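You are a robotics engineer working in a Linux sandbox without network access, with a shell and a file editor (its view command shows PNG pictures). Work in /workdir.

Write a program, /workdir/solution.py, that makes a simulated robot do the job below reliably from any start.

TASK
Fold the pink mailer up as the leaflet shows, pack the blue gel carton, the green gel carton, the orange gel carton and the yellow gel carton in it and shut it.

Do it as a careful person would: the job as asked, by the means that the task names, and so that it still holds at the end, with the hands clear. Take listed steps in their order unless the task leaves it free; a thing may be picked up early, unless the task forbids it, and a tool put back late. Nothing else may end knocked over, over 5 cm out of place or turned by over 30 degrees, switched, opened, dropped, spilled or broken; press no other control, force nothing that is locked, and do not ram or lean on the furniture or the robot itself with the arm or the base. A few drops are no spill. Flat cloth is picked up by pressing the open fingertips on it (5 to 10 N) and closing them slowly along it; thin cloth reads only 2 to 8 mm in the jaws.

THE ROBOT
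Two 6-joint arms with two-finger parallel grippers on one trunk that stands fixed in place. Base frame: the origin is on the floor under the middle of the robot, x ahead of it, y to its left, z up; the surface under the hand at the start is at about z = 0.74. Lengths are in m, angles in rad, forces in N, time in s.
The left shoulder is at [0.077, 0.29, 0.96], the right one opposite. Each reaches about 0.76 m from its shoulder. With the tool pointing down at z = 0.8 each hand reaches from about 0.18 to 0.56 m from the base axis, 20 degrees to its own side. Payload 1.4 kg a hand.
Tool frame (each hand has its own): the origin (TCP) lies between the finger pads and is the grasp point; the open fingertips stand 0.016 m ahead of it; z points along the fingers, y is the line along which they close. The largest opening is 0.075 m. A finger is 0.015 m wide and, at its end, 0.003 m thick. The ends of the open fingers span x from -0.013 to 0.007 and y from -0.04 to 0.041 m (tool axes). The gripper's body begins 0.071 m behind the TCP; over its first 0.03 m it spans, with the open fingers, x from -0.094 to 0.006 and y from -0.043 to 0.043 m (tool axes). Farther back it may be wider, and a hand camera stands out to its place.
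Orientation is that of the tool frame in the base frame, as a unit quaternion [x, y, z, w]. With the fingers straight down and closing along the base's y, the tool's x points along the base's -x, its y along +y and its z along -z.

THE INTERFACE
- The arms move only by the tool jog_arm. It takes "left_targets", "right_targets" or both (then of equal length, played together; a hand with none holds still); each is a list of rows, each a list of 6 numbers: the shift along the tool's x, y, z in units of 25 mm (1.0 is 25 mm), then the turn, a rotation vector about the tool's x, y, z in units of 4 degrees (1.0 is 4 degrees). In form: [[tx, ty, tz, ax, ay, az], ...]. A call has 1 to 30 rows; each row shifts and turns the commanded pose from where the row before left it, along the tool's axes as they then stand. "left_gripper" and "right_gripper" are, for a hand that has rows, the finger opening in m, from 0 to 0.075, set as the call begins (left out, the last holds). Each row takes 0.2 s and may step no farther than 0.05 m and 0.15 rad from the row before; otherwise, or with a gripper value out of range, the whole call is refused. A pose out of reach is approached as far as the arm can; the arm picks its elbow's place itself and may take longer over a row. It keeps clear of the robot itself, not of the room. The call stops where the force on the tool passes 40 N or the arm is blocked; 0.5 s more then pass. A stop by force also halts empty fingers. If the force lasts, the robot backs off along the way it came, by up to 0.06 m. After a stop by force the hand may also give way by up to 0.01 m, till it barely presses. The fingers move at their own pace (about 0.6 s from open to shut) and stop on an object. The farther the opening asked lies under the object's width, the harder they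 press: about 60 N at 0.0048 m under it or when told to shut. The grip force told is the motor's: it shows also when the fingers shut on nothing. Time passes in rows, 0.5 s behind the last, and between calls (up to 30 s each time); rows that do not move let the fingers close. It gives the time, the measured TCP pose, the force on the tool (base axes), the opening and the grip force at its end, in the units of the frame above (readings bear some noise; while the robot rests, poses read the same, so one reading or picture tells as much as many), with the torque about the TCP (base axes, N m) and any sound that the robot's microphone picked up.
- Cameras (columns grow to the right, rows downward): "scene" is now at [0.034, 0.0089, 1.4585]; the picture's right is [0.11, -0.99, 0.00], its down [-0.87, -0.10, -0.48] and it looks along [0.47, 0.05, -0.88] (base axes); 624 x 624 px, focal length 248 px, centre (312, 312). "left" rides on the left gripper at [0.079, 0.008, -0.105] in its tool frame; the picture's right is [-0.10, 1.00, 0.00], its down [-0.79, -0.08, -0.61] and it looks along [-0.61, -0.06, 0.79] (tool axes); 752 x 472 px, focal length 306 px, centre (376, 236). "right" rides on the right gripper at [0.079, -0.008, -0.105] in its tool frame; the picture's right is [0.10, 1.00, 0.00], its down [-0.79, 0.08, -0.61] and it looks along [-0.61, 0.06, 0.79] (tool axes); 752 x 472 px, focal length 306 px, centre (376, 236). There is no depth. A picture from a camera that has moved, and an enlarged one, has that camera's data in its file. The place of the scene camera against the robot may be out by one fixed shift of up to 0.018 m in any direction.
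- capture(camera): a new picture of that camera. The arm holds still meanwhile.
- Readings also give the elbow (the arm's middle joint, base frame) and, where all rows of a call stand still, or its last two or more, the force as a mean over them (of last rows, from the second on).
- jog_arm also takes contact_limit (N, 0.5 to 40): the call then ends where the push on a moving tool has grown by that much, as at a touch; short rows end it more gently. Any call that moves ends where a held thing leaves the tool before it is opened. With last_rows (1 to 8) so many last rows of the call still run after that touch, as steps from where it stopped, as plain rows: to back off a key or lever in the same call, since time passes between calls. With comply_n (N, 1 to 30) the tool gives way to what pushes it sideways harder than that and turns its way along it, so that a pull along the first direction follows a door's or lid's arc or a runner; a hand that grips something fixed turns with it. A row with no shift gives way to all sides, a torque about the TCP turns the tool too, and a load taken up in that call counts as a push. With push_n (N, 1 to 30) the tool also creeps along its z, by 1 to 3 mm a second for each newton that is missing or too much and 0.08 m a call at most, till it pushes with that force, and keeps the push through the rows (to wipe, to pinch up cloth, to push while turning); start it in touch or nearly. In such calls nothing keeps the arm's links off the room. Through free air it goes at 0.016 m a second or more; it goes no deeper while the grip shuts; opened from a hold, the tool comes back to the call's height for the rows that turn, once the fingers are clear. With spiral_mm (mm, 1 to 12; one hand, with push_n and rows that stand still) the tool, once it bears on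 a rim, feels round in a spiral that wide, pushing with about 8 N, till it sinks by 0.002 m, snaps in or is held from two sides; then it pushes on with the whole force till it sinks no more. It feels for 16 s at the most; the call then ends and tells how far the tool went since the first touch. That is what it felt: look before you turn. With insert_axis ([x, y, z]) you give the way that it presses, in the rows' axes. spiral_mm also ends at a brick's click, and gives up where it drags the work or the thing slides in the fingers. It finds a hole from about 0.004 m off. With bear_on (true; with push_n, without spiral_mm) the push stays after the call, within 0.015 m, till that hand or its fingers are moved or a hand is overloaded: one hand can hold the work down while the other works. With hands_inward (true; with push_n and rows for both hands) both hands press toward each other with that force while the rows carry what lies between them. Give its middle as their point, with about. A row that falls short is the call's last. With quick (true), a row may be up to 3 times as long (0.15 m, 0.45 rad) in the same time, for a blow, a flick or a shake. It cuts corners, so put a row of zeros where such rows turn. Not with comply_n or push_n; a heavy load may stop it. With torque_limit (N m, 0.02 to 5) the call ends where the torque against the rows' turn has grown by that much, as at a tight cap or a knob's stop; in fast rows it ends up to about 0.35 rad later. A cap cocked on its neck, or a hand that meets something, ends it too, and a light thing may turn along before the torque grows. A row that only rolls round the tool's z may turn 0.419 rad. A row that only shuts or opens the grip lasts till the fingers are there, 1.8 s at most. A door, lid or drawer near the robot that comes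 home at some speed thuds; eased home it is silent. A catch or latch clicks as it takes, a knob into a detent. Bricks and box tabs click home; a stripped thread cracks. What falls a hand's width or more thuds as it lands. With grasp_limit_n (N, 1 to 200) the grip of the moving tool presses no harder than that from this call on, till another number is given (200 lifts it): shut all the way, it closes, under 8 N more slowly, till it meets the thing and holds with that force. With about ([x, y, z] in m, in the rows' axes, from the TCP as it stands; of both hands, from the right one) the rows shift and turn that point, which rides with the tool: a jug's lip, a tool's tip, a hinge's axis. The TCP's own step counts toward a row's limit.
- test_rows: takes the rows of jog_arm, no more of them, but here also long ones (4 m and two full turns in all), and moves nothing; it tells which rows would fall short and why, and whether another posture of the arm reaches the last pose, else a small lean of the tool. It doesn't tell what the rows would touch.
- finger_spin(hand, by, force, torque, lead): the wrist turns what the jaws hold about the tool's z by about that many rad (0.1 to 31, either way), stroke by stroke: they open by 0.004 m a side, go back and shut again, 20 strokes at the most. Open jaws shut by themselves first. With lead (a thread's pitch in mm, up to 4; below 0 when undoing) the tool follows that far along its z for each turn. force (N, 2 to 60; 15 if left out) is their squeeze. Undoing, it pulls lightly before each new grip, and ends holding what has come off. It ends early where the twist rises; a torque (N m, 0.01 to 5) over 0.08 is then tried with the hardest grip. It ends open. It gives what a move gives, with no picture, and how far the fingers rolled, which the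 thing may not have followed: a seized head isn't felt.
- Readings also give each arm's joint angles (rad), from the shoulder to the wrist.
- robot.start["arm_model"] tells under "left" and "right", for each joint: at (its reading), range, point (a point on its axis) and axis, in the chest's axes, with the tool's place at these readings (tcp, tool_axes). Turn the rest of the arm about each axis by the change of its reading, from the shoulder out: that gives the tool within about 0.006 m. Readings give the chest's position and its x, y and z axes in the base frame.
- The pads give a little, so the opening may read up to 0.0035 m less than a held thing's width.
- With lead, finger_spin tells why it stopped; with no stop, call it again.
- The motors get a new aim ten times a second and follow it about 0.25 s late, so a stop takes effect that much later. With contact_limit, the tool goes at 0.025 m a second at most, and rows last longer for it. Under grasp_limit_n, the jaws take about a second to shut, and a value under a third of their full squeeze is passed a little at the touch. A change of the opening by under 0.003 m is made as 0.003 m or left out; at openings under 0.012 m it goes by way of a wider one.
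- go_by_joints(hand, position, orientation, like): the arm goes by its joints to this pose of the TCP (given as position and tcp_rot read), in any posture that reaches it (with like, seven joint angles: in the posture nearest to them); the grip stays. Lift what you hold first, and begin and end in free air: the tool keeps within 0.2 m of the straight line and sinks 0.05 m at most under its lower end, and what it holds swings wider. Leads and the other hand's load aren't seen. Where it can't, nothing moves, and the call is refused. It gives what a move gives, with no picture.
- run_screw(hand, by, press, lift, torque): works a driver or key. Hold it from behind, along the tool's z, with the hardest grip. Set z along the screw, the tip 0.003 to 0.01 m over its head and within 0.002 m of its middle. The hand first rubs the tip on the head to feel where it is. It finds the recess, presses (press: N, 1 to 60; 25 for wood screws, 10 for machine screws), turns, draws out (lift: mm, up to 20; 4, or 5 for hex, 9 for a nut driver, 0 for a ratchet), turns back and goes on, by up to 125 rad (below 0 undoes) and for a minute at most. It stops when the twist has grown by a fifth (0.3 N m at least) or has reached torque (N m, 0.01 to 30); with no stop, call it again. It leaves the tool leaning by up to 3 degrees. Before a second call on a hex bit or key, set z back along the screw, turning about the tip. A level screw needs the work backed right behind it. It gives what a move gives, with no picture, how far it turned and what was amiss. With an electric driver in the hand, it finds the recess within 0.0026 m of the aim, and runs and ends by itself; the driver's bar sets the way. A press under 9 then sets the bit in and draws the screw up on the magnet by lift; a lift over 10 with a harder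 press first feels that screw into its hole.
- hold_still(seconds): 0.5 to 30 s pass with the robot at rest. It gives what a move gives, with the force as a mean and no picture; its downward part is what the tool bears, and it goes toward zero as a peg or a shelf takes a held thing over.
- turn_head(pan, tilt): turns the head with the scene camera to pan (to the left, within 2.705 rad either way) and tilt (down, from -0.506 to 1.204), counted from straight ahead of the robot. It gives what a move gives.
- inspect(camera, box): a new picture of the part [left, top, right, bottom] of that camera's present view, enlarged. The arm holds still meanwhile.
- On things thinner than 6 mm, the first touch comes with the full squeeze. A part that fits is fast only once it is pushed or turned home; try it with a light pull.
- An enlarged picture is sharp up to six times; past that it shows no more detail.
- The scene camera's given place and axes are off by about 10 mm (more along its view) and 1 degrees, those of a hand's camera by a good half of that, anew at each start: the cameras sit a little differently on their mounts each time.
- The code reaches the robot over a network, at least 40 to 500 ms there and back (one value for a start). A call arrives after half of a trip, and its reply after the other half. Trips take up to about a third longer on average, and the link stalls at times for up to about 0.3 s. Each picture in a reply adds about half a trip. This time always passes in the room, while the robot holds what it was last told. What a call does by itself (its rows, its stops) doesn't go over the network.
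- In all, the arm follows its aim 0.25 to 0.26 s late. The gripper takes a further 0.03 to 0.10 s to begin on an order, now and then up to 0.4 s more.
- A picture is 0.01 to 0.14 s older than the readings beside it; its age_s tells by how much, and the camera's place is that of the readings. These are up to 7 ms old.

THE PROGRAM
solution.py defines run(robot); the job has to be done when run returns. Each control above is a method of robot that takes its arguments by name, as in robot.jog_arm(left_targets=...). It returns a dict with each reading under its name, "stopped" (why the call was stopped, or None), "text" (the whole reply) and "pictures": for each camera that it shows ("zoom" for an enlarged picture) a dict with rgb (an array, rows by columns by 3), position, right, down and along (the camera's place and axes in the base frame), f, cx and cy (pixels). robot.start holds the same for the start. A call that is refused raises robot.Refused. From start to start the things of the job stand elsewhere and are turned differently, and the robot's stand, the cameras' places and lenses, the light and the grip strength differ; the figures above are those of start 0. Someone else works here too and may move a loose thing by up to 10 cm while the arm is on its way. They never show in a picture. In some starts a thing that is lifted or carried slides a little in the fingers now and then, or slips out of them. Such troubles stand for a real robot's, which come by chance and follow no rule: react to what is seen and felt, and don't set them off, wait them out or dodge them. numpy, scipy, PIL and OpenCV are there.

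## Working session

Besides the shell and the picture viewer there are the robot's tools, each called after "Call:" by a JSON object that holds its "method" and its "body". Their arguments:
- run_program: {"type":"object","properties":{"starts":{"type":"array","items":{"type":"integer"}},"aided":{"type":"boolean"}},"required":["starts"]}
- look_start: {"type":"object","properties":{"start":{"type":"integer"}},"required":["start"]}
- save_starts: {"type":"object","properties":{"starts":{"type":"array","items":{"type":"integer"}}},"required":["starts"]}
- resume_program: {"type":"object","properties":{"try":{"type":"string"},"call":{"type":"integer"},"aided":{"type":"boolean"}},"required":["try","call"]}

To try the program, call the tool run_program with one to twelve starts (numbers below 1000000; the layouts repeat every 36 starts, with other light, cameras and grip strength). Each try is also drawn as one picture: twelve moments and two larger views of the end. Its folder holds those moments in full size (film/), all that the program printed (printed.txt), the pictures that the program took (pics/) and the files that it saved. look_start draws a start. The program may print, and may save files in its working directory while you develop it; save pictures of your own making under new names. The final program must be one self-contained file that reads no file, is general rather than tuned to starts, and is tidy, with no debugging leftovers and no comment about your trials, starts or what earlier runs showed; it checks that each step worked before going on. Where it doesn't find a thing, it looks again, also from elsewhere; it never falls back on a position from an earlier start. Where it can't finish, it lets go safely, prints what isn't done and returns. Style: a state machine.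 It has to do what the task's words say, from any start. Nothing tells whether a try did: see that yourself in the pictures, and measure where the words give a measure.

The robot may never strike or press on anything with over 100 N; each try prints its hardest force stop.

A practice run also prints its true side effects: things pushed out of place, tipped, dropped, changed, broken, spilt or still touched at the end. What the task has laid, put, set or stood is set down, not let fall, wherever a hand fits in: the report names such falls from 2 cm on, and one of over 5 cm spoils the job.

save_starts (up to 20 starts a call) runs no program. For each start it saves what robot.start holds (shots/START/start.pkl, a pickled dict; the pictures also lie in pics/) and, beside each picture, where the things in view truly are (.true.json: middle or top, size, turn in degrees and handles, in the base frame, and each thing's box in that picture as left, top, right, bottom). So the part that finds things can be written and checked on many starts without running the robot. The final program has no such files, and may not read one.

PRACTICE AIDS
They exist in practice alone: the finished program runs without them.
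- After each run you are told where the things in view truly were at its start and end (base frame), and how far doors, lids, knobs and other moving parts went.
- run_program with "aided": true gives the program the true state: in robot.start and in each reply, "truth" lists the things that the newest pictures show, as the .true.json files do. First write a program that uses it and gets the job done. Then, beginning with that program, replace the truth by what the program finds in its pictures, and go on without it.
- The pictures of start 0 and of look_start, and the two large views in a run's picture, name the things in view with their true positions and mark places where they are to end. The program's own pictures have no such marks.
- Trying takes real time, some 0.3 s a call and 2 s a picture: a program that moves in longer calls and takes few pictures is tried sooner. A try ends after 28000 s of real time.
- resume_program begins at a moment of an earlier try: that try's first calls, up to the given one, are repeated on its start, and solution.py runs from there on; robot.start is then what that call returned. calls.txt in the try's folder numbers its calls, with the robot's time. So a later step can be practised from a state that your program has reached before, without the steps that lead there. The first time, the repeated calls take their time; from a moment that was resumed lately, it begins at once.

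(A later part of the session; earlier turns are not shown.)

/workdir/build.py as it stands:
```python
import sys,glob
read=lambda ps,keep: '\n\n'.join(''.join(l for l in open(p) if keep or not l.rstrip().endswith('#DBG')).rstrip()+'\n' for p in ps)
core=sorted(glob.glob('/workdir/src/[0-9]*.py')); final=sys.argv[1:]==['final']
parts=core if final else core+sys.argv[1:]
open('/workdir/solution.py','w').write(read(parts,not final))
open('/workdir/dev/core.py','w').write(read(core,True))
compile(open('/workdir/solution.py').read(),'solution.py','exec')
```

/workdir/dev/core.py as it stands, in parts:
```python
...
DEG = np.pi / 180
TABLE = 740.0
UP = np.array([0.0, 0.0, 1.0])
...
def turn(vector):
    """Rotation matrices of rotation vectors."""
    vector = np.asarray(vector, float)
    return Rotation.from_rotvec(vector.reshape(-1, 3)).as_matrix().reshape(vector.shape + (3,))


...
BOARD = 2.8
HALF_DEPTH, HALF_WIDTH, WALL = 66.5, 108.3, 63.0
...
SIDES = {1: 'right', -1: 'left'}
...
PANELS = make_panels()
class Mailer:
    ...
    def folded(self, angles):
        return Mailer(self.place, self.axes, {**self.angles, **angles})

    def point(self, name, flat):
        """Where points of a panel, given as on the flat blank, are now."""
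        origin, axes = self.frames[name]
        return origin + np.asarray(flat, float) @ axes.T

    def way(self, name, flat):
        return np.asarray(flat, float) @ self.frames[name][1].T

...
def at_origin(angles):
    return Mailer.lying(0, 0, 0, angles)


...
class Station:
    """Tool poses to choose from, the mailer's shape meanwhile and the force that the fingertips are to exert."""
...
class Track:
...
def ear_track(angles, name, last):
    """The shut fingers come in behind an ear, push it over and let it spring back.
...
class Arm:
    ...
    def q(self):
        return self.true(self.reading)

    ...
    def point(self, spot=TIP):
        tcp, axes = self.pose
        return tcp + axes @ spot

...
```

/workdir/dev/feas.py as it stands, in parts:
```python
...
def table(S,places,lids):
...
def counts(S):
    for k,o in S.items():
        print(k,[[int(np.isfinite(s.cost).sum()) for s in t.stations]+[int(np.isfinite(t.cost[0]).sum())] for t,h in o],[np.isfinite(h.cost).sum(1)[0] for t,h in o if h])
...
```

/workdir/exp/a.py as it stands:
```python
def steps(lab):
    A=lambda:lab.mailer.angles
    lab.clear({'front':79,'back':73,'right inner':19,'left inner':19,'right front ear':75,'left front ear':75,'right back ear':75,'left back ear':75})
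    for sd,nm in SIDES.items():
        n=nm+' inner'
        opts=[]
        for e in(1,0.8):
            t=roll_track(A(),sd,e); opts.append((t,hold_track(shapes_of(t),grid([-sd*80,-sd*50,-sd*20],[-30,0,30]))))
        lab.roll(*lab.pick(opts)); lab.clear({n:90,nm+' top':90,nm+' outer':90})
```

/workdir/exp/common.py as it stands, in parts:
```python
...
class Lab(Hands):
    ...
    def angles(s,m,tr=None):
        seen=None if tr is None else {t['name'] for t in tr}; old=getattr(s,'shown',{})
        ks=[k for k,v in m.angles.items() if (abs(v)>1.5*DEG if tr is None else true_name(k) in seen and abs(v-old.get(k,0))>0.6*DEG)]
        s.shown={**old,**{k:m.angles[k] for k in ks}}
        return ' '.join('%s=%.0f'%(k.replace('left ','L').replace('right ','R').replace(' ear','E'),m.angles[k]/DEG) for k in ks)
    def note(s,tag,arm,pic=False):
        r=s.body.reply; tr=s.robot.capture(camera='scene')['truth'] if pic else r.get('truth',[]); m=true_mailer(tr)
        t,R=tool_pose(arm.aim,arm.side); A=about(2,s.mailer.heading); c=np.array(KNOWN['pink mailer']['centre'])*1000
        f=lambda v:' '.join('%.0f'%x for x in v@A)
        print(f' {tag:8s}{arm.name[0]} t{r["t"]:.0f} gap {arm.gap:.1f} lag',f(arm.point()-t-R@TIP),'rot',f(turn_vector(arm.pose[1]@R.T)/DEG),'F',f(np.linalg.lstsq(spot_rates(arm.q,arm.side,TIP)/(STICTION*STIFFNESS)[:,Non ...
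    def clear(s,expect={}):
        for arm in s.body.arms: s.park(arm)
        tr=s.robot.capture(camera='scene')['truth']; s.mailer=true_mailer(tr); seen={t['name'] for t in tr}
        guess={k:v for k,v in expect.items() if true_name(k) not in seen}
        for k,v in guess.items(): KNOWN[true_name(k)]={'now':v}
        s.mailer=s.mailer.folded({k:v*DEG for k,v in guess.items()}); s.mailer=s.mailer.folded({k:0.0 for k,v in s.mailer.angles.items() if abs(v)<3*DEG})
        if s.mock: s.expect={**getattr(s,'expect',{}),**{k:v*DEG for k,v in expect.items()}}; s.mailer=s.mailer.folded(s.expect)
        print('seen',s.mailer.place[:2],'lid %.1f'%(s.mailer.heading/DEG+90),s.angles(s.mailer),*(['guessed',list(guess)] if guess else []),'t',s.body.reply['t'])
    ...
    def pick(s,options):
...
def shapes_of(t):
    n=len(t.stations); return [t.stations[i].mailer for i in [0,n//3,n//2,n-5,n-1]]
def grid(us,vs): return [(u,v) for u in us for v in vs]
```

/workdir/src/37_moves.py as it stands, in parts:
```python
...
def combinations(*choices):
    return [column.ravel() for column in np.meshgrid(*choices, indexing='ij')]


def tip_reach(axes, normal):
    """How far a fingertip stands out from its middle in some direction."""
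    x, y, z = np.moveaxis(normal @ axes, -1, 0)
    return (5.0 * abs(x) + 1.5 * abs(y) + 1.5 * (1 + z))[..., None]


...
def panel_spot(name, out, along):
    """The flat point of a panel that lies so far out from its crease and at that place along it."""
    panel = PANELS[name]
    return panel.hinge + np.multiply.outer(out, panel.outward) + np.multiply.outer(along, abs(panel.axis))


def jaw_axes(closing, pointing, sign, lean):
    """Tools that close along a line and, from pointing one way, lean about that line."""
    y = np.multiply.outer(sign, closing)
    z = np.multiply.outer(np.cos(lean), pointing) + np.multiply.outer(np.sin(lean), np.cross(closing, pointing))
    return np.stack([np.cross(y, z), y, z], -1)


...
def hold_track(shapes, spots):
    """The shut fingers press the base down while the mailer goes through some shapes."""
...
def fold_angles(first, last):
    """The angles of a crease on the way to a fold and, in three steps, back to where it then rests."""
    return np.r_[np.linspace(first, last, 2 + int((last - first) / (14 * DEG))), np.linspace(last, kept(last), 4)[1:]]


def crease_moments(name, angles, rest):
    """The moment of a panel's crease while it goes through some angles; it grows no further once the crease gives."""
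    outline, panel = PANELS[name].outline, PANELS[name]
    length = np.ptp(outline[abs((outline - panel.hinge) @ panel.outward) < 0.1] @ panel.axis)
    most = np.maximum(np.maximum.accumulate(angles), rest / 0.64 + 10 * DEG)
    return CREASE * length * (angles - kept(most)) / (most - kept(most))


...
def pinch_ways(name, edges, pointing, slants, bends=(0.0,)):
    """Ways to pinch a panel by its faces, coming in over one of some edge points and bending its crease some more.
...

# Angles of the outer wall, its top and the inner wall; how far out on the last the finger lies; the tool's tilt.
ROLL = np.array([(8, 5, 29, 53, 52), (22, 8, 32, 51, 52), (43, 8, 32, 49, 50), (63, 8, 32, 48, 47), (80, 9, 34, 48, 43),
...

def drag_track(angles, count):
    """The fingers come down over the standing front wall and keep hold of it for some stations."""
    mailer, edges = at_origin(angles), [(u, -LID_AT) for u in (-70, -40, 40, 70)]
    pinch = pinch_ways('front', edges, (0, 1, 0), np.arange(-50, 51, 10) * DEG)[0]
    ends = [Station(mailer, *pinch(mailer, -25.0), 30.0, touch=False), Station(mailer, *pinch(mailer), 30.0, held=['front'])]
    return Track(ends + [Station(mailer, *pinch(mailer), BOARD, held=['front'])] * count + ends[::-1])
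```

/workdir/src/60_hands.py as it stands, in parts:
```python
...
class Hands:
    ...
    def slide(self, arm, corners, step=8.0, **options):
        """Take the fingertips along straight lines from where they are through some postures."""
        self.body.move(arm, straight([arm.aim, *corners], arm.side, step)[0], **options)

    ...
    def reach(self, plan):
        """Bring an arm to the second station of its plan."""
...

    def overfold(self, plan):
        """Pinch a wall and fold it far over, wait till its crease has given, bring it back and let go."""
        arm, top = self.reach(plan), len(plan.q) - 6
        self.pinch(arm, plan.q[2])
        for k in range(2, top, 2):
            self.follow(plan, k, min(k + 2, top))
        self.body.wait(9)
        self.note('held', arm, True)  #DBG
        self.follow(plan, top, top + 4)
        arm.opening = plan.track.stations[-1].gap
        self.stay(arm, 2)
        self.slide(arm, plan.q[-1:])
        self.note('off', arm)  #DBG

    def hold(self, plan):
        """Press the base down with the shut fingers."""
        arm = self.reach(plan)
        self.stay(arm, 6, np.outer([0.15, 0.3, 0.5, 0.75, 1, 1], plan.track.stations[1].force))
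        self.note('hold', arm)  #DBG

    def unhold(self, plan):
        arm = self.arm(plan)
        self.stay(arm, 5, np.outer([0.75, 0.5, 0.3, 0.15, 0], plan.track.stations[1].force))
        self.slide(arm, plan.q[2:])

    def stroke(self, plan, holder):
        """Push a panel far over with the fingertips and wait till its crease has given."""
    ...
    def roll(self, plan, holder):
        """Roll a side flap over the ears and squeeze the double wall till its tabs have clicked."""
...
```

View /workdir/runs/034_start7/film.png

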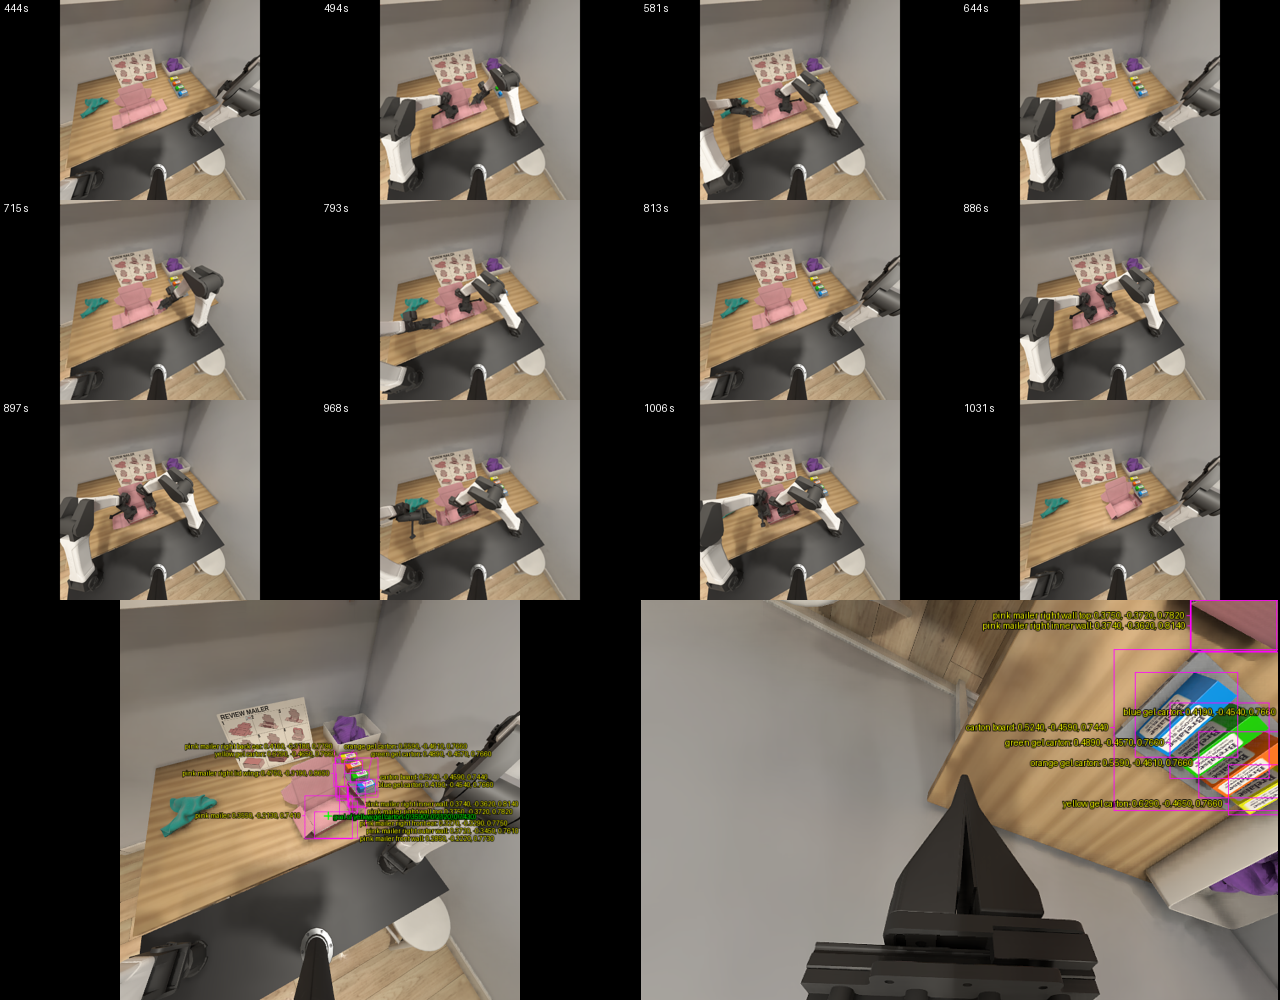

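```bash
cd /workdir
python3 - <<'E'
p='src/37_moves.py'; s=open(p).read()
a=s.index("# Angles of the outer wall, its top"); b=s.index("def drag_track")
new='''def flap_names(side):
    return [f'{SIDES[side]} {part}' for part in ('outer', 'top', 'inner')]


def flap_ways(side):
    """Upright tools that close across a side flap, their places along it and their costs."""
    sign, lean, along = combinations([1, -1], np.arange(-40, 41, 8) * DEG, [-30.0, -20.0, -10.0, 0.0, 10.0])
    return jaw_axes(np.array([side, 0.0, 0.0]), -UP, sign, lean), along, lean ** 2


def under(mailer, name, out, along, axes):
    """Where a fingertip is when it touches the outside of a panel."""
    normal = mailer.way(name, UP)
    return mailer.point(name, panel_spot(name, out, along)) - normal * (BOARD / 2 + tip_reach(axes, normal))


# Angles of the top strip and the inner wall, how far out on the latter the finger lies, its push and the tool's tilt.
CURL = [(6, 28, 50, 1.2, 52), (12, 37, 36, 3.5, 52), (18, 40, 26, 5.2, 52), (35, 40, 27, 5.1, 52), (52, 40, 29, 4.8, 50),
        (68, 40, 31, 4.5, 48), (86, 40, 33, 4.3, 46), (73, 33, 33, 2.9, 46), (60, 26, 33, 1.4, 46), (48, 19, 33, 0, 46)]


def curl_track(angles, side, steepness):
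    """The shut fingers go under a side flap and fold it at its top strip, while its outer wall is held down."""
    names = _, top, inner = flap_names(side)
    mailer, panel, (upright, along, cost) = at_origin(angles), PANELS[inner], flap_ways(side)
    axes, edge = turn(-steepness * CURL[0][4] * DEG * panel.axis) @ upright, 61 * np.cos(angles[inner])
    stations = []
    for out, height in ((edge + 26, 24), (edge + 14, 4), (edge - 8, 2.5)):
        tips = panel_spot(inner, out, along) + UP * (TABLE + height + tip_reach(axes, UP))
        stations.append(Station(mailer, tips, axes, touch=height < 20, held=names if out < edge else [], cost=cost))
    for top_angle, inner_angle, out, push, tilt in CURL:
        shape = mailer.folded({top: top_angle * DEG, inner: inner_angle * DEG})
        axes = turn(-steepness * tilt * DEG * panel.axis) @ upright
        tips = under(shape, inner, out, along, axes)
        stations.append(Station(shape, tips, axes, held=names, force=push * shape.way(inner, UP)))
    return Track(stations + [Station(shape, tips + 20 * panel.outward - 20 * axes[:, :, 2], axes, touch=False)])


def lift_track(angles, side, last):
    """The fingers pinch a curled side flap and pull its outer wall off the table."""
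    outer, top, inner = flap_names(side)
    mailer, folds = at_origin(angles), fold_angles(angles[outer], last)
    edges = [(side * 238.9, v) for v in (-35, -12, 12, 35)]
    pinch = pinch_ways(inner, edges, (-side, 0, 0), np.arange(-40, 41, 10) * DEG)[0]
    stations = [Station(mailer, *pinch(mailer, -25.0), 36.0, touch=False), Station(mailer, *pinch(mailer), 36.0, held=[inner])]
    for angle, moment in zip(folds, crease_moments(outer, folds, angles[outer])):
        shape = mailer.folded({outer: angle})
        pull = moment / WALL / max(np.sin(angles[top] + angles[inner]), 0.7) * shape.way(inner, PANELS[inner].outward)
        stations.append(Station(shape, *pinch(shape), BOARD, held=[inner], force=pull))
    return Track(stations + [Station(shape, *pinch(shape), 30.0, held=[inner]),
                             Station(shape, *pinch(shape, -30.0), 30.0, touch=False)])


# Angles of the top strip and the inner wall, how far out on the latter the finger lies, its push and the tool's tilt.
ROLL = [(50, 22, 45, 0.3, 38), (58, 26, 45, 1.2, 28), (66, 31, 44, 2.2, 18), (75, 36, 43, 3.1, 9), (83, 42, 42, 3.9, 0),
        (88, 58, 38, 4.3, 0), (90, 75, 36, 4.5, 0), (90, 90, 36, 4.5, 0)]


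def roll_track(angles, side, steepness):
    """One finger stands the outer wall up; the other then rolls the flap over the ears and down inside."""
    names = outer, top, inner = flap_names(side)
    mailer, panel, (upright, along, cost) = at_origin(angles), PANELS[inner], flap_ways(side)
    held = names + [f'{SIDES[side]} {wall} ear' for wall in ('front', 'back')]
    folds = np.linspace(angles[outer], 88 * DEG, 6)
    stations = []
    for angle, moment in zip(folds, crease_moments(outer, folds, angles[outer])):
        shape, tilted = mailer.folded({outer: angle}), turn(-steepness * (56 * DEG - angle / 9) * panel.axis)
        axes, normal = tilted @ upright, shape.way(outer, UP)
        tips = under(shape, outer, 52.0, along, axes) - 37.5 * tilted @ panel.outward
        if not stations:
            stations = [Station(shape, tips - 60 * axes[:, :, 2] + 8 * panel.outward, axes, 75.0, touch=False, cost=cost),
                        Station(shape, tips - 8 * normal + 8 * panel.outward, axes, 75.0, held=[outer, top])]
        stations.append(Station(shape, tips, axes, 75.0, held=held, force=moment / 52 * normal))
    for top_angle, inner_angle, out, push, tilt in ROLL:
        shape = mailer.folded({outer: 89 * DEG, top: top_angle * DEG, inner: inner_angle * DEG})
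        tilted, normal = turn(-tilt * DEG * panel.axis), shape.way(outer, UP)
        axes, across = tilted @ upright, tilted @ panel.outward
        tips = under(shape, inner, out, along, axes)
        gap = (BOARD / 2 + (tips.mean(0) - shape.point(outer, PANELS[outer].hinge)) @ normal) / -(across @ normal)
        prop = (200 - push * (out + WALL * np.cos((top_angle + inner_angle) * DEG))) / 58
        stations.append(Station(shape, tips + across * gap / 2, axes, gap, held=held,
                                force=push * shape.way(inner, UP) + prop * normal))
    middle = tips + across * gap / 2
    return Track(stations + [Station(shape, middle + UP * up, axes, 30.0, touch=up == 0, held=held) for up in (0, 60)])


'''
s=s[:a]+new+s[b:]
open(p,'w').write(s)
p='src/60_hands.py'; s=open(p).read()
s=s.replace("def overfold(self, plan):","def overfold(self, plan, holder=None):").replace('''        arm, top = self.reach(plan), len(plan.q) - 6
''','''        if holder:
            self.hold(holder)
        arm, top = self.reach(plan), len(plan.q) - 6
''').replace('''        self.slide(arm, plan.q[-1:])
        self.note('off', arm)  #DBG
''','''        self.slide(arm, plan.q[-1:])
        self.note('off', arm)  #DBG
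        if holder:
            self.unhold(holder)
''')
open(p,'w').write(s)
open('exp/a.py','w').write('''def steps(lab):
    A=lambda:lab.mailer.angles
    lab.clear({'front':79,'back':73,'right inner':19,'left inner':19,'right front ear':75,'left front ear':75,'right back ear':75,'left back ear':75})
    for sd,nm in list(SIDES.items())[:1]:
        o,tp,n=flap_names(sd)
        ts=[curl_track(A(),sd,e) for e in(1,0.85)]
        lab.stroke(*lab.pick([(t,hold_track(shapes_of(t),grid([sd*130,sd*140,sd*150],[-55,-40,-20,0]))) for t in ts])); lab.clear({tp:48,n:19})
        base=grid([-sd*80,-sd*50,-sd*20],[-30,0,30])
        t=lift_track(A(),sd,48*DEG)
        lab.overfold(*lab.pick([(t,hold_track(shapes_of(t),base))])); lab.clear({o:24})
        ts=[roll_track(A(),sd,e) for e in(1,0.85)]
        lab.roll(*lab.pick([(t,hold_track(shapes_of(t),base)) for t in ts])); lab.clear({n:90,tp:90,o:90})
''')
E
python3 build.py exp/common.py exp/a.py && python3 dev/mock.py 7 @380,0,0 | cut -c1-150 | grep -v "^ at"; cat dev/feas.py dev/f3.py
```

```text
seen [380.   0.] lid 0.0  t 7.6000000000000005
seen [380.   0.] lid 0.0 front=79 back=73 RfrontE=75 RbackE=75 Rinner=19 LfrontE=75 LbackE=75 Linner=19 guessed ['front', 'back', 'right inner', 'left
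TROUBLE no plan
start 7 sim 8 calls 4 cpu 0.9
import sys,time,pickle; sys.path.insert(0,'/workdir/dev')
from core import *
np.set_printoptions(suppress=True,precision=1,linewidth=200)
def shapes_of(t,idx=None):
    n=len(t.stations); return [t.stations[i].mailer for i in (idx or [0,n//3,n//2,n-5,n-1])]
def grid(us,vs): return [(u,v) for u in us for v in vs]
def steps():
    S={}; A={}
    S['pry back']=[(pry_track({},'back',60.6,[-117.,117],50*DEG),None)]
    S['pry back60']=[(pry_track({},'back',60.6,[-117.,117],62*DEG),None)]
    for rest,first in((20,40),(30,50),(36,56)):
        S[f'back{rest}']=[(wall_track({'back':rest*DEG},'back',nm+' back ear',[(sd*u,v) for u in(112,124) for v in(100,)],-sd*np.arange(-80,81,10)*DEG,first*DEG),None) for sd,nm in SIDES.items()]
    S['pry front']=[(pry_track(A,'front',63,[-90.,-60,-30,0,30,60,90],50*DEG),None)]
    for rest,first in((20,40),(30,50)):
        S[f'front{rest}']=[(wall_track({'front':rest*DEG},'front','front',[(u,-100) for u in(-80,-40,0,40,80)],np.arange(-60,61,15)*DEG,first*DEG),None)]
    A['back']=83*DEG
    S['pry frontB']=[(pry_track(A,'front',63,[-90.,-60,-30,0,30,60,90],50*DEG),None)]
    S[f'front30B']=[(wall_track({**A,'front':30*DEG},'front','front',[(u,-100) for u in(-80,-40,0,40,80)],np.arange(-60,61,15)*DEG,50*DEG),None)]
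    return S
def best(opts,m,blocks=()):
    out=[]
    for t,h in opts:
        for side in(1,-1):
            if h is None:
                p=t.solve(m,side,blocks)
                if p: out.append((p.cost,side))
            else:
                p=solve_pair(t,h,m,side,blocks)
                if p: out.append((p[0].cost+p[1].cost,side))
    return min(out) if out else None
def table(S,places,lids):
    names=list(S)
    print(' '*18,' '.join(f'{n.replace("left","L").replace("right","R").replace("front","F").replace("back","B").replace(" ","")[:7]:>7s}' for n in names))
    for x,y in places:
      for lid in lids:
        m=Mailer.lying(x,y,(lid-90)*DEG); t0=time.time(); row=[]
        for n in names:
            b=best(S[n],m); row.append('   -   ' if b is None else f'{b[0]:6.2f}{"LR"[b[1]<0]}')
        print(f'{x:4d}{y:5d} lid{lid:4d} ',' '.join(row),f'{time.time()-t0:.1f}s',flush=True)
def counts(S):
    for k,o in S.items():
        print(k,[[int(np.isfinite(s.cost).sum()) for s in t.stations]+[int(np.isfinite(t.cost[0]).sum())] for t,h in o],[np.isfinite(h.cost).sum(1)[0] for t,h in o if h])
if __name__=='__main__':
    S=steps(); counts(S); table(S,[(400,-70),(350,0),(380,80),(340,150),(300,200)],[0,30,60,90])
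def why(t,m,side,blocks=(),other=None):
    """per station: ways left after hand room / joints / arm room"""
    out=[]; shift=m.place*(1,1,0); sc=Scene(m,blocks,other)
    for k,s in enumerate(t.stations):
        w=np.flatnonzero(np.isfinite(t.cost[k])); q=joints_for(s.tcp[w]@m.axes.T+shift,m.axes@s.axes[w],side)
        ok=joint_room(q)>LEAST_JOINT_ROOM
        if not ok.any():
            r=np.nan_to_num(np.minimum(q-JOINT_LOW,JOINT_HIGH-q),nan=-9); i=r.min(1).argmax() if len(r) else None
            out.append('none' if i is None else 'far' if r[i].min()==-9 else f'j{r[i].argmin()}'); continue
        c=Track.arm_cost(s,w[ok],sc,side,q[ok]); out.append(f'{ok.sum()}/{np.isfinite(c).sum()}')
    return ' '.join(out)
from rollsim import *
np.set_printoptions(precision=0,suppress=True,linewidth=200)
shapes=[(10,2,23,51),(25,4,26,52),(40,6,29,52),(54,8,33,52),(66,10,38,52),(75,14,45,52),(80,20,54,51),(82,28,64,50),(83,38,74,48)]
P=np.array([pt(np.array([0,0,19])*D,50)-(0,4)]+[pt(np.array(s[:3])*D,s[3]) for s in shapes]); print('path',P.T+[[108.3],[1.4]])
for dt in (2.5,0.8):
  print('dt',dt)
  for mu,ks,off in((0.02,(1,2,1),(0,0)),(0.2,(1,2,1),(0,0)),(0.6,(1,2,1),(0,0)),(0.3,(0.5,1.3,1),(0,0)),(0.2,(1,2,1),(3,3)),(0.2,(1,2,1),(-3,-3)),(0.2,(1,2,1),(3,-3)),(0.2,(1,2,1),(-3,3))):
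    o=sim(P+off*np.r_[0,np.ones(len(P)-1)][:,None],mu,ks,dt); print(mu,ks,off,'outer',o[:,0],'top+inner',o[3:,1]+o[3:,2],'d',o[:,3])
```

```bash
cd /workdir/dev && cat > f3.py <<'E'
from feas import *
A={k:v*DEG for k,v in {'front':79,'back':73,'right inner':19,'left inner':19,'right front ear':75,'left front ear':75,'right back ear':75,'left back ear':75}.items()}
B={k:v for k,v in A.items() if 'ear' not in k}
sd=1; o,tp,n=flap_names(sd); S={}
for tag,a in(('curlE',A),('curl',B)):
    ts=[curl_track(a,sd,e) for e in(1,0.85)]
    S[tag+'0']=[(t,None) for t in ts]
    S[tag]=[(t,hold_track(shapes_of(t),grid([sd*128,sd*138,sd*150],[-60,-45,-20,0,30]))) for t in ts]
    S[tag+'h']=[(h,None) for t,h in S[tag][:1]]
C={**B,tp:48*DEG}
for w in('front','back'):
    t=ear_track({**C,f'right {w} ear':0.,'right back ear':(75*DEG if w=='front' else 0.)},f'right {w} ear',128*DEG); S['ear'+w]=[(t,hold_track(shapes_of(t),grid([-70,-35,0,35,70],[-30,0,30])))]
base=grid([-sd*80,-sd*50,-sd*20],[-30,0,30])
t=lift_track({**A,tp:48*DEG},sd,48*DEG); S['lift']=[(t,hold_track(shapes_of(t),base))]
ts=[roll_track({**A,tp:48*DEG,o:24*DEG},sd,e) for e in(1,.85)]; S['roll']=[(t,hold_track(shapes_of(t),base)) for t in ts]
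counts(S); table(S,[(380,0),(340,0),(420,0),(380,80),(340,80),(380,150),(340,150),(380,-80)],[-10,0,12])
E
python3 f3.py
```

```text
Traceback (most recent call last):
  File "/workdir/dev/f3.py", line 14, in <module>
    t=lift_track({**A,tp:48*DEG},sd,48*DEG); S['lift']=[(t,hold_track(shapes_of(t),base))]
  File "/workdir/dev/core.py", line 811, in lift_track
    mailer, folds = at_origin(angles), fold_angles(angles[outer], last)
                                                   ~~~~~~^^^^^^^
KeyError: 'right outer'
```

```bash
cd /workdir/dev && sed -i 's/^B=/A={**dict.fromkeys(PANELS,0.),**A}\nB=/; s/^B=.*/B={k:(0. if "ear" in k else v) for k,v in A.items()}/' f3.py && sed -i 's/^B={k:v for.*/B={k:(0. if "ear" in k else v) for k,v in A.items()}/' f3.py && python3 f3.py
```

```text
curlE0 [[110, 90, 90, 110, 109, 100, 109, 110, 110, 110, 110, 110, 110, 110, 90], [110, 90, 90, 110, 109, 109, 109, 110, 110, 110, 110, 110, 110, 110, 90]] []
curlE [[110, 90, 90, 110, 109, 100, 109, 110, 110, 110, 110, 110, 110, 110, 90], [110, 90, 90, 110, 109, 109, 109, 110, 110, 110, 110, 110, 110, 110, 90]] [np.int64(132), np.int64(132)]
curlEh [[3546, 157, 1870, 132]] []
curl0 [[110, 90, 90, 110, 109, 100, 109, 107, 100, 89, 100, 109, 110, 110, 88], [110, 90, 90, 110, 109, 109, 109, 104, 99, 88, 100, 107, 110, 110, 88]] []
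curl [[110, 90, 90, 110, 109, 100, 109, 107, 100, 89, 100, 109, 110, 110, 88], [110, 90, 90, 110, 109, 109, 109, 104, 99, 88, 100, 107, 110, 110, 88]] [np.int64(206), np.int64(206)]
curlh [[4089, 218, 2758, 206]] []
earfront [[782, 652, 627, 557, 497, 497, 521, 514, 470, 389, 329, 287, 289, 253, 256, 273, 399, 778]] [np.int64(1388)]
earback [[385, 234, 206, 164, 112, 106, 152, 217, 255, 274, 284, 286, 252, 251, 227, 152, 272, 347]] [np.int64(1511)]
lift [[72, 70, 70, 61, 50, 49, 44, 44, 50, 50, 50, 60, 42]] [np.int64(760)]
roll [[105, 88, 88, 92, 89, 86, 79, 69, 65, 64, 64, 57, 49, 43, 39, 37, 37, 72, 37], [100, 77, 86, 88, 85, 80, 69, 66, 65, 64, 64, 57, 49, 43, 39, 37, 37, 72, 35]] [np.int64(450), np.int64(450)]
                    curlE0   curlE  curlEh   curl0    curl   curlh    earF    earB    lift    roll
 380    0 lid -10    0.00R    -       -      0.00R   0.11R   0.06R   0.02R   0.05R   0.00R   0.00R 1.3s
 380    0 lid   0    0.00R   0.73R   0.73L   0.00R   0.23R   0.09R   0.02R   0.05R   0.00R   0.00R 1.4s
 380    0 lid  12    0.00R   0.61R   0.60L   0.00R   0.29R   0.07R   0.01R   0.07R   0.00R   0.00R 1.3s
 340    0 lid -10    0.00R    -       -      0.00R   0.16R   0.05R   0.07R   0.05R   0.00R   0.00R 1.4s
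 340    0 lid   0    0.00R    -       -      0.00R   0.28R   0.10R   0.02R   0.04R   0.00R   0.00R 1.3s
 340    0 lid  12    0.00R   0.73R   0.73L   0.00R   0.25R   0.09R   0.01R   0.05R   0.00R   0.00R 1.4s
 420    0 lid -10    0.00R   0.62R   0.61L   0.00R   0.12R   0.08R   0.03R   0.06R   0.01R   0.01R 1.3s
 420    0 lid   0    0.00R   0.30R   0.29L   0.00R   0.19R   0.07R   0.02R   0.06R   0.01R   0.01R 1.2s
 420    0 lid  12    0.00R   0.64R   0.58L   0.00R   0.59R   0.07R   0.01R   0.33R   0.01R   0.01R 1.2s
 380   80 lid -10    0.00R    -       -      0.00R   0.14R   0.05R   0.01R   0.04R   0.00R   0.00R 1.3s
 380   80 lid   0    0.00R    -       -      0.00R   0.13R   0.08R   0.01R   0.05R   0.00R   0.00R 1.2s
 380   80 lid  12    0.00R   0.58R   0.58L   0.00R   0.26R   0.07R   0.01R   0.06R   0.00R   0.00R 1.3s
 340   80 lid -10    0.00R    -       -      0.00R   0.16R   0.08R   0.06R   0.05R   0.00R   0.00R 1.4s
 340   80 lid   0    0.00R    -       -      0.00R   0.18R   0.06R   0.02R   0.04R   0.00R   0.00R 1.3s
 340   80 lid  12    0.00R   0.84R   0.83L   0.00R   0.33R   0.08R   0.01R   0.05R   0.00R   0.00R 1.3s
 380  150 lid -10    0.00R    -       -      0.00R   0.18R   0.09R   0.01R   0.04R   0.00R   0.00R 1.3s
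 380  150 lid   0    0.00R    -       -      0.00R   0.14R   0.05R   0.01R   0.05R   0.00R   0.00R 1.3s
 380  150 lid  12    0.00R   0.36R   0.35L   0.00R   0.17R   0.12R   0.01R   0.09R   0.00R   0.00R 1.3s
 340  150 lid -10    0.00R    -       -      0.00R   0.18R   0.08R   0.06R   0.05R   0.52R   0.00R 1.5s
 340  150 lid   0    0.00R    -       -      0.00R   0.12R   0.06R   0.02R   0.04R   0.00R   0.00R 1.3s
 340  150 lid  12    0.00R    -       -      0.00R   0.21R   0.10R   0.01R   0.05R   0.00R   0.00R 1.3s
 380  -80 lid -10    0.00R    -       -      0.00R   0.18R   0.10R   0.04R   0.06R   0.02R   0.02R 1.2s
 380  -80 lid   0    0.00R   0.62R   0.62L   0.00R   0.31R   0.08R   0.03R   0.07R   0.01R   0.01R 0.8s
 380  -80 lid  12    0.01R    -       -      0.01R   0.23R   0.11R   0.03R   0.11R   0.01R   0.01R 0.8s
```

```bash
cd /workdir && cat > exp/a.py <<'E'
def steps(lab):
    A=lambda:lab.mailer.angles
    lab.clear({'front':81,'back':74,'right inner':19,'left inner':19})
    for sd,nm in SIDES.items():
        o,tp,n=flap_names(sd)
        ts=[curl_track(A(),sd,e) for e in(1,0.85)]
        lab.stroke(*lab.pick([(t,hold_track(shapes_of(t),grid([sd*128,sd*138,sd*150],[-55,-40,-20,0]))) for t in ts])); lab.clear({tp:48,n:19})
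    if not lab.mock and min(A()['left top'],A()['right top'])<30*DEG: return
    for sd,nm in SIDES.items():
      for wall in('back','front'):
        n=f'{nm} {wall} ear'
        t=ear_track(A(),n,128*DEG)
        h=hold_track(shapes_of(t),grid([-70,-35,0,35,70],[-30,0,30]))
        lab.stroke(*lab.pick([(t,h)])); lab.clear({n:75})
    for sd,nm in SIDES.items():
        o,tp,n=flap_names(sd)
        base=grid([-sd*80,-sd*50,-sd*20],[-30,0,30])
        t=lift_track(A(),sd,48*DEG)
        lab.overfold(*lab.pick([(t,hold_track(shapes_of(t),base))])); lab.clear({o:24})
        ts=[roll_track(A(),sd,e) for e in(1,0.85)]
        lab.roll(*lab.pick([(t,hold_track(shapes_of(t),base)) for t in ts])); lab.clear({n:90,tp:90,o:90})
        if not lab.mock: return
E
python3 build.py exp/common.py exp/a.py && python3 dev/mock.py 7 @380,0,0 | cut -c1-110 | grep -E "^(plan|TROUBLE|start)"
```

```text
plan right cost 0.00 tip [227.8 -30.    2.9] z [-7.9  0.  -6.2] x [ -0. -10.  -0.]
plan left cost 0.23 tip [128.    0.    2.4] z [ 3.7  1.7 -9.1] x [ 3.2 -9.5 -0.5]
plan left cost 0.00 tip [-227.8  -30.     2.9] z [ 7.9  0.  -6.2] x [  0. -10.  -0.]
plan right cost 0.23 tip [-128.     0.     2.4] z [-3.7  1.7 -9.1] x [-3.2 -9.5 -0.5]
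plan right cost 0.05 tip [157.   87.1  29.5] z [-4.  -0.6 -9.1] x [-5.3 -8.   2.8]
plan left cost 0.00 tip [-70.  -30.    3.5] z [ 3.1 -2.7 -9.1] x [-9.5 -0.4 -3.1]
plan right cost 0.02 tip [157.  -77.   32.8] z [-5.4  2.2 -8.1] x [ 8.4  0.7 -5.4]
plan left cost 0.00 tip [-70.  -30.    3.5] z [ 3.1 -2.7 -9.1] x [-9.5 -0.4 -3.1]
plan left cost 0.05 tip [-157.    87.1   29.5] z [ 4.  -0.6 -9.1] x [ 5.3 -8.   2.8]
plan right cost 0.00 tip [ 70.  -30.    3.5] z [-3.1 -2.7 -9.1] x [ 9.5 -0.4 -3.1]
plan left cost 0.02 tip [-157.   -77.    32.8] z [ 5.4  2.2 -8.1] x [-8.4  0.7 -5.4]
plan right cost 0.00 tip [ 70.  -30.    3.5] z [-3.1 -2.7 -9.1] x [ 9.5 -0.4 -3.1]
plan right cost 0.00 tip [194.2  23.6  48.3] z [-3.   6.4 -7.1] x [-2.5 -7.7 -5.9]
plan left cost 0.00 tip [-80.  -30.    3.5] z [ 3.1 -2.7 -9.1] x [-9.5 -0.4 -3.1]
plan right cost 0.00 tip [131.  -30.   44.4] z [-7.1 -0.  -7. ] x [ -0. -10.   0.]
plan left cost 0.00 tip [-80.  -30.    3.5] z [ 3.1 -2.7 -9.1] x [-9.5 -0.4 -3.1]
plan left cost 0.00 tip [-192.7  -31.9   44.7] z [ 3.8  1.7 -9.1] x [ 0.7 -9.8 -1.6]
plan right cost 0.01 tip [ 50.  -30.    3.5] z [-3.1 -2.7 -9.1] x [ 9.5 -0.4 -3.1]
plan left cost 0.00 tip [-131.   -30.    44.4] z [ 7.1  0.  -7. ] x [ -0. -10.  -0.]
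plan right cost 0.01 tip [ 50.  -30.    3.7] z [ 2.2  3.4 -9.1] x [-2.6 -8.8 -3.9]
start 7 sim 652 calls 295 cpu 14.0
```

Call:
{"method": "resume_program", "body": {"try": "032_start7", "call": 177, "aided": true}}

```text
start 7: the program ran to its end; ended at 1125 s after 299 calls; force stops 0; side effects: box is still touched; box right roll is still touched; box right inner is still touched; picture: runs/035_start7/film.png
truly, at the start (base frame, m): pink mailer middle [0.402, -0.069, 0.741], turned -71.0 degrees; blue gel carton middle [0.419, -0.454, 0.766], turned -90.0 degrees; pink mailer inside top [0.406, -0.068, 0.743], turned -71.0 degrees; green gel carton middle [0.489, -0.457, 0.766], turned -95.0 degrees; orange gel carton middle [0.559, -0.461, 0.766], turned -92.0 degrees; yellow gel carton middle [0.629, -0.465, 0.766], turned -96.0 degrees; pink mailer front wall middle [0.309, -0.1, 0.741], turned to 0.0 degrees (shut 90.0, open 0.0); pink mailer left front ear middle [0.267, 0.028, 0.741], turned to -0.0 degrees (shut 90.0, open 0.0); pink mailer left outer wall middle [0.357, 0.064, 0.741], turned to 0.0 degrees (shut 90.0, open 0.0); pink mailer left wall top middle [0.346, 0.097, 0.741], turned to 0.0 degrees (shut 90.0, open 0.0); pink mailer left inner wall middle [0.335, 0.129, 0.741], turned to 0.0 degrees (shut 90.0, open 0.0); pink mailer right front ear middle [0.353, -0.227, 0.741], turned to -0.0 degrees (shut 90.0, open 0.0); pink mailer back wall middle [0.495, -0.038, 0.741], turned to -0.0 degrees (shut 90.0, open 0.0); pink mailer left back ear middle [0.451, 0.09, 0.741], turned to 0.0 degrees (shut 90.0, open 0.0); pink mailer right outer wall middle [0.446, -0.202, 0.741], turned to 0.0 degrees (shut 90.0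, open 0.0); pink mailer right wall top middle [0.458, -0.235, 0.741], turned to 0.0 degrees (shut 90.0, open 0.0)
truly, at the end (base frame, m): pink mailer middle [0.382, 0.02, 0.741], turned -91.0 degrees; pink mailer inside top [0.386, 0.02, 0.743], turned -91.0 degrees; yellow gel carton middle [0.629, -0.465, 0.766], turned -96.0 degrees; pink mailer right inner wall middle [0.38, -0.075, 0.81], turned to 101.9 degrees (shut 90.0, open 0.0); pink mailer right front ear middle [0.335, -0.086, 0.778], turned to 84.8 degrees (shut 90.0, open 0.0); pink mailer left front ear middle [0.338, 0.135, 0.778], turned to 73.8 degrees (shut 90.0, open 0.0); pink mailer right wall top middle [0.38, -0.106, 0.806], turned to 0.9 degrees (shut 90.0, open 0.0); pink mailer right outer wall middle [0.38, -0.096, 0.772], turned to 74.6 degrees (shut 90.0, open 0.0); pink mailer left outer wall middle [0.385, 0.16, 0.742], turned to 0.7 degrees (shut 90.0, open 0.0); pink mailer left back ear middle [0.433, 0.132, 0.779], turned to 75.7 degrees (shut 90.0, open 0.0); pink mailer left wall top middle [0.386, 0.195, 0.742], turned to 1.2 degrees (shut 90.0, open 0.0); pink mailer front wall middle [0.308, 0.022, 0.772], turned to 75.6 degrees (shut 90.0, open 0.0); pink mailer left inner wall middle [0.386, 0.21, 0.771], turned to 66.6 degrees (shut 90.0, open 0.0); pink mailer back wall middle [0.459, 0.019, 0.772], turned to 72.0 degrees (shut 90.0, open 0.0); pink mailer left lid wing middle [0.492, 0.139, 0.864], turned to 0.3 degrees (shut 90.0, open 0.0); pink mailer lid middle [0.489, 0.018, 0.863], turned to -0.9 degrees (shut 90.0, open 0.0)
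truly, parts that move: pink mailer front wall turns from 90 (shut) to 0 (open) degrees: 0 at the start, 0 to 89.3 on the way, 75.6 at the end; pink mailer left front ear turns from 90 (shut) to 0 (open) degrees: -0 at the start, -1.1 to 125.1 on the way, 73.8 at the end; pink mailer left outer wall turns from 90 (shut) to 0 (open) degrees: 0 at the start, 0 to 1.1 on the way, 0.7 at the end; pink mailer left wall top turns from 90 (shut) to 0 (open) degrees: 0 at the start, 0 to 13.8 on the way, 1.2 at the end; pink mailer left inner wall turns from 90 (shut) to 0 (open) degrees: 0 at the start, 0 to 114.1 on the way, 66.6 at the end; pink mailer right front ear turns from 90 (shut) to 0 (open) degrees: -0 at the start, -1.1 to 127 on the way, 84.8 at the end; pink mailer back wall turns from 90 (shut) to 0 (open) degrees: -0 at the start, -0 to 75.8 on the way, 72 at the end; pink mailer left back ear turns from 90 (shut) to 0 (open) degrees: 0 at the start, 0 to 128.2 on the way, 75.7 at the end
 gap 0.0 lag 2 6 -3 rot 1 -0 -0 F 0 0 -15 | LfrontE=74 | moved 0 0 -0 -0
 pinch   r t1023 gap 2.3 lag -0 1 -0 rot -0 -0 -0 F 1 -3 5 | Rinner=69 | moved 0 0 -0 -0
 at 4    r t1026 gap 2.3 lag 2 0 0 rot 0 -0 -0 F -0 -0 3 | back=74 Router=20 Rtop=2 Rinner=71 Louter=1 | moved 1 -0 2 -0
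 at 6    r t1029 gap 2.3 lag 1 1 3 rot 0 -1 0 F -2 0 2 | front=79 RfrontE=76 Router=44 | moved 0 1 2 0
 held    r t1039 gap 2.3 lag -0 1 4 rot 0 -1 0 F -1 0 2 | Router=46 Rinner=69 | moved 0 1 2 0
 at 10   r t1043 gap 2.3 lag 1 2 1 rot 0 -0 -0 F -1 1 -2 | Router=24 Rinner=68 | moved 0 1 -0 0
 off     r t1047 gap 30.0 lag -0 2 -0 rot 0 -0 0 F 0 -2 3 | Router=24 | moved 0 1 -0 0
seen [381.   3.] lid 0.0 front=78 back=74 RfrontE=76 RbackE=75 Router=24 Rinner=68 LfrontE=74 LbackE=76 Linner=67 guessed ['right outer'] t 1064.4
plan right cost 0.00 tip [135.1 -30.   47.5] z [-8. -0. -6.] x [ -0. -10.   0.]
plan left cost 0.00 tip [-80.  -30.    3.5] z [ 3.1 -2.7 -9.1] x [-9.5 -0.4 -3.1]
 hold    l t1087 gap 0.0 lag -3 2 -3 rot 1 1 0 F -0 0 -14 | RfrontE=75 | moved 0 0 -0 -0
 at 2    r t1102 gap 74.9 lag 0 1 -0 rot 0 0 0 F -1 -0 -1 | Rtop=1 | moved 0 0 -0 -0
 at 3    r t1103 gap 74.9 lag -4 -0 4 rot -0 1 -0 F -1 -1 0 | Router=38 | moved 0 0 1 -0
 at 4    r t1105 gap 74.9 lag -2 -0 2 rot -0 1 0 F -2 -0 1 | front=78 RfrontE=76 Router=47 | moved 0 0 1 -0
 at 5    r t1106 gap 74.9 lag 2 0 -1 rot -0 -1 0 F -3 1 0 | front=76 RfrontE=77 Router=53 | moved 0 0 2 0
 at 6    r t1108 gap 74.9 lag -0 1 -0 rot 0 -0 -0 F -3 1 -0 | back=73 RfrontE=83 RbackE=82 Router=69 | moved 0 0 1 0
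 at 7    r t1110 gap 74.9 lag 4 1 -3 rot 0 -2 -0 F -5 1 -0 | RfrontE=86 RbackE=85 Router=76 Rtop=-2 Rinner=69 | moved 0 0 -0 0
 at 8    r t1115 gap 64.2 lag 6 0 -4 rot -0 -1 0 F -8 -0 1 | front=76 back=72 RfrontE=78 RbackE=76 Router=56 Rtop=-10 Rinner=97 | moved -17 2 -0 -1
 at 9    r t1117 gap 63.8 lag -2 -1 0 rot -1 1 -0 F -6 -1 -1 | RfrontE=81 RbackE=80 Router=64 Rtop=-10 Rinner=98 | moved -17 2 -0 -1
 at 10   r t1119 gap 63.8 lag -9 -2 3 rot -1 2 -0 F -3 -0 -2 | RfrontE=84 RbackE=82 Router=71 Rtop=-7 Rinner=98 | moved -17 1 -0 -1
 at 11   r t1120 gap 63.8 lag -6 -1 3 rot -1 1 -1 F -2 0 -5 | back=71 RfrontE=83 RbackE=84 Router=68 Rtop=1 Rinner=102 | moved -17 1 -0 -1
 at 12   r t1122 gap 63.8 lag -14 -1 8 rot -0 3 -1 F 0 1 -8 | RfrontE=85 RbackE=97 Router=75 | moved -17 1 -0 -1
 at 13   r t1125 gap 63.8 lag -15 1 16 rot -0 3 -1 F 3 3 -23 | back=72 RbackE=96 Router=75 | moved -17 1 -0 -1
TROUBLE the side wall is stuck
```

```bash
cd /workdir && head -26 runs/035_start7/printed.txt | cut -c1-160
```

```text
seen [380.   0.] lid 0.0  t 447.7
seen [380.   0.] lid 0.0 front=81 back=74 Rinner=19 Linner=19 guessed ['front', 'back', 'right inner', 'left inner'] t 447.7
plan right cost 0.00 tip [227.8 -30.    2.9] z [-7.9  0.  -6.2] x [ -0. -10.  -0.]
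plan left cost 0.23 tip [128.    0.    2.4] z [ 3.7  1.7 -9.1] x [ 3.2 -9.5 -0.5]
 hold    l t470 gap 0.0 lag -5 -3 -6 rot -1 1 0 F -0 0 -18 | back=76 RfrontE=-1 RbackE=-1 Rwing=1 | moved 0 0 1 0
 at 4    r t484 gap 0.0 lag -1 0 5 rot -1 1 -0 F -4 0 1 | Rtop=13 Rinner=42 | moved 0 0 1 0
 at 7    r t488 gap 0.0 lag -2 -1 -3 rot 1 -0 1 F -3 -0 -1 | Rtop=14 Rinner=85 | moved 0 0 1 0
 at 9    r t491 gap 0.0 lag 4 -1 -4 rot 0 -1 -0 F -3 -0 -2 | Rtop=12 Rinner=115 | moved 0 0 1 0
 held    r t504 gap 0.0 lag -1 -2 1 rot -0 0 -0 F -3 0 -0 | Rinner=119 | moved 0 0 1 0
 at 12   r t508 gap 0.0 lag 2 1 0 rot -0 -0 -0 F 1 -0 1 | Rinner=73 | moved 0 0 1 0
seen [380.   0.] lid 0.0 front=81 back=76 Rtop=48 Rinner=19 Linner=19 guessed ['right top', 'right inner'] t 534.5
plan left cost 0.00 tip [-227.8  -30.     2.9] z [ 7.9  0.  -6.2] x [  0. -10.  -0.]
plan right cost 0.23 tip [-128.     0.     2.4] z [-3.7  1.7 -9.1] x [-3.2 -9.5 -0.5]
 hold    r t557 gap 0.0 lag 2 -0 -3 rot -0 -0 -0 F 0 0 -19 | LfrontE=-1 LbackE=1 | moved -3 1 1 -0
 at 4    l t574 gap 0.0 lag 1 0 7 rot -1 -1 1 F 5 1 -0 | Ltop=13 Linner=45 | moved -3 1 1 -0
 at 7    l t578 gap 0.0 lag 0 -0 -4 rot 1 1 -1 F 3 -0 -1 | Linner=81 | moved -3 1 1 -0
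 at 9    l t581 gap 0.0 lag -4 -1 -5 rot -0 1 0 F 3 0 -2 | Ltop=12 Linner=111 | moved -3 1 1 -0
 held    l t594 gap 0.0 lag 0 -0 0 rot 0 -0 -0 F 2 0 0 | Linner=114 | moved -3 1 1 -0
 at 12   l t599 gap 0.0 lag -2 1 2 rot 0 -1 0 F -1 -0 0 | Linner=73 | moved -3 1 1 -0
seen [381.   3.] lid 0.0 front=81 back=75 Rtop=48 Rinner=19 Ltop=48 Linner=19 guessed ['left top', 'left inner'] t 624.7
plan right cost 0.05 tip [157.   86.3  29.9] z [-4.  -0.6 -9.1] x [-5.3 -8.   2.8]
plan left cost 0.00 tip [-70.  -30.    3.5] z [ 3.1 -2.7 -9.1] x [-9.5 -0.4 -3.1]
 hold    l t645 gap 0.0 lag -2 0 -3 rot 0 0 -1 F -0 -0 -15 | back=74 Ltop=1 Linner=67 | moved -0 -1 -0 -0
 at 4    r t656 gap 0.0 lag -3 -1 -1 rot -0 0 0 F -0 -1 1 | RbackE=27 Rtop=1 Rinner=69 | moved -0 -1 -0 -0
 at 7    r t662 gap 0.0 lag -1 5 4 rot 1 0 -0 F -1 0 -2 | RbackE=64 | moved -0 -1 -0 -0
 at 10   r t667 gap 0.0 lag 2 -2 -3 rot -0 -0 0 F -2 2 -4 | back=75 RbackE=100 | moved -0 -1 -0 -0
```

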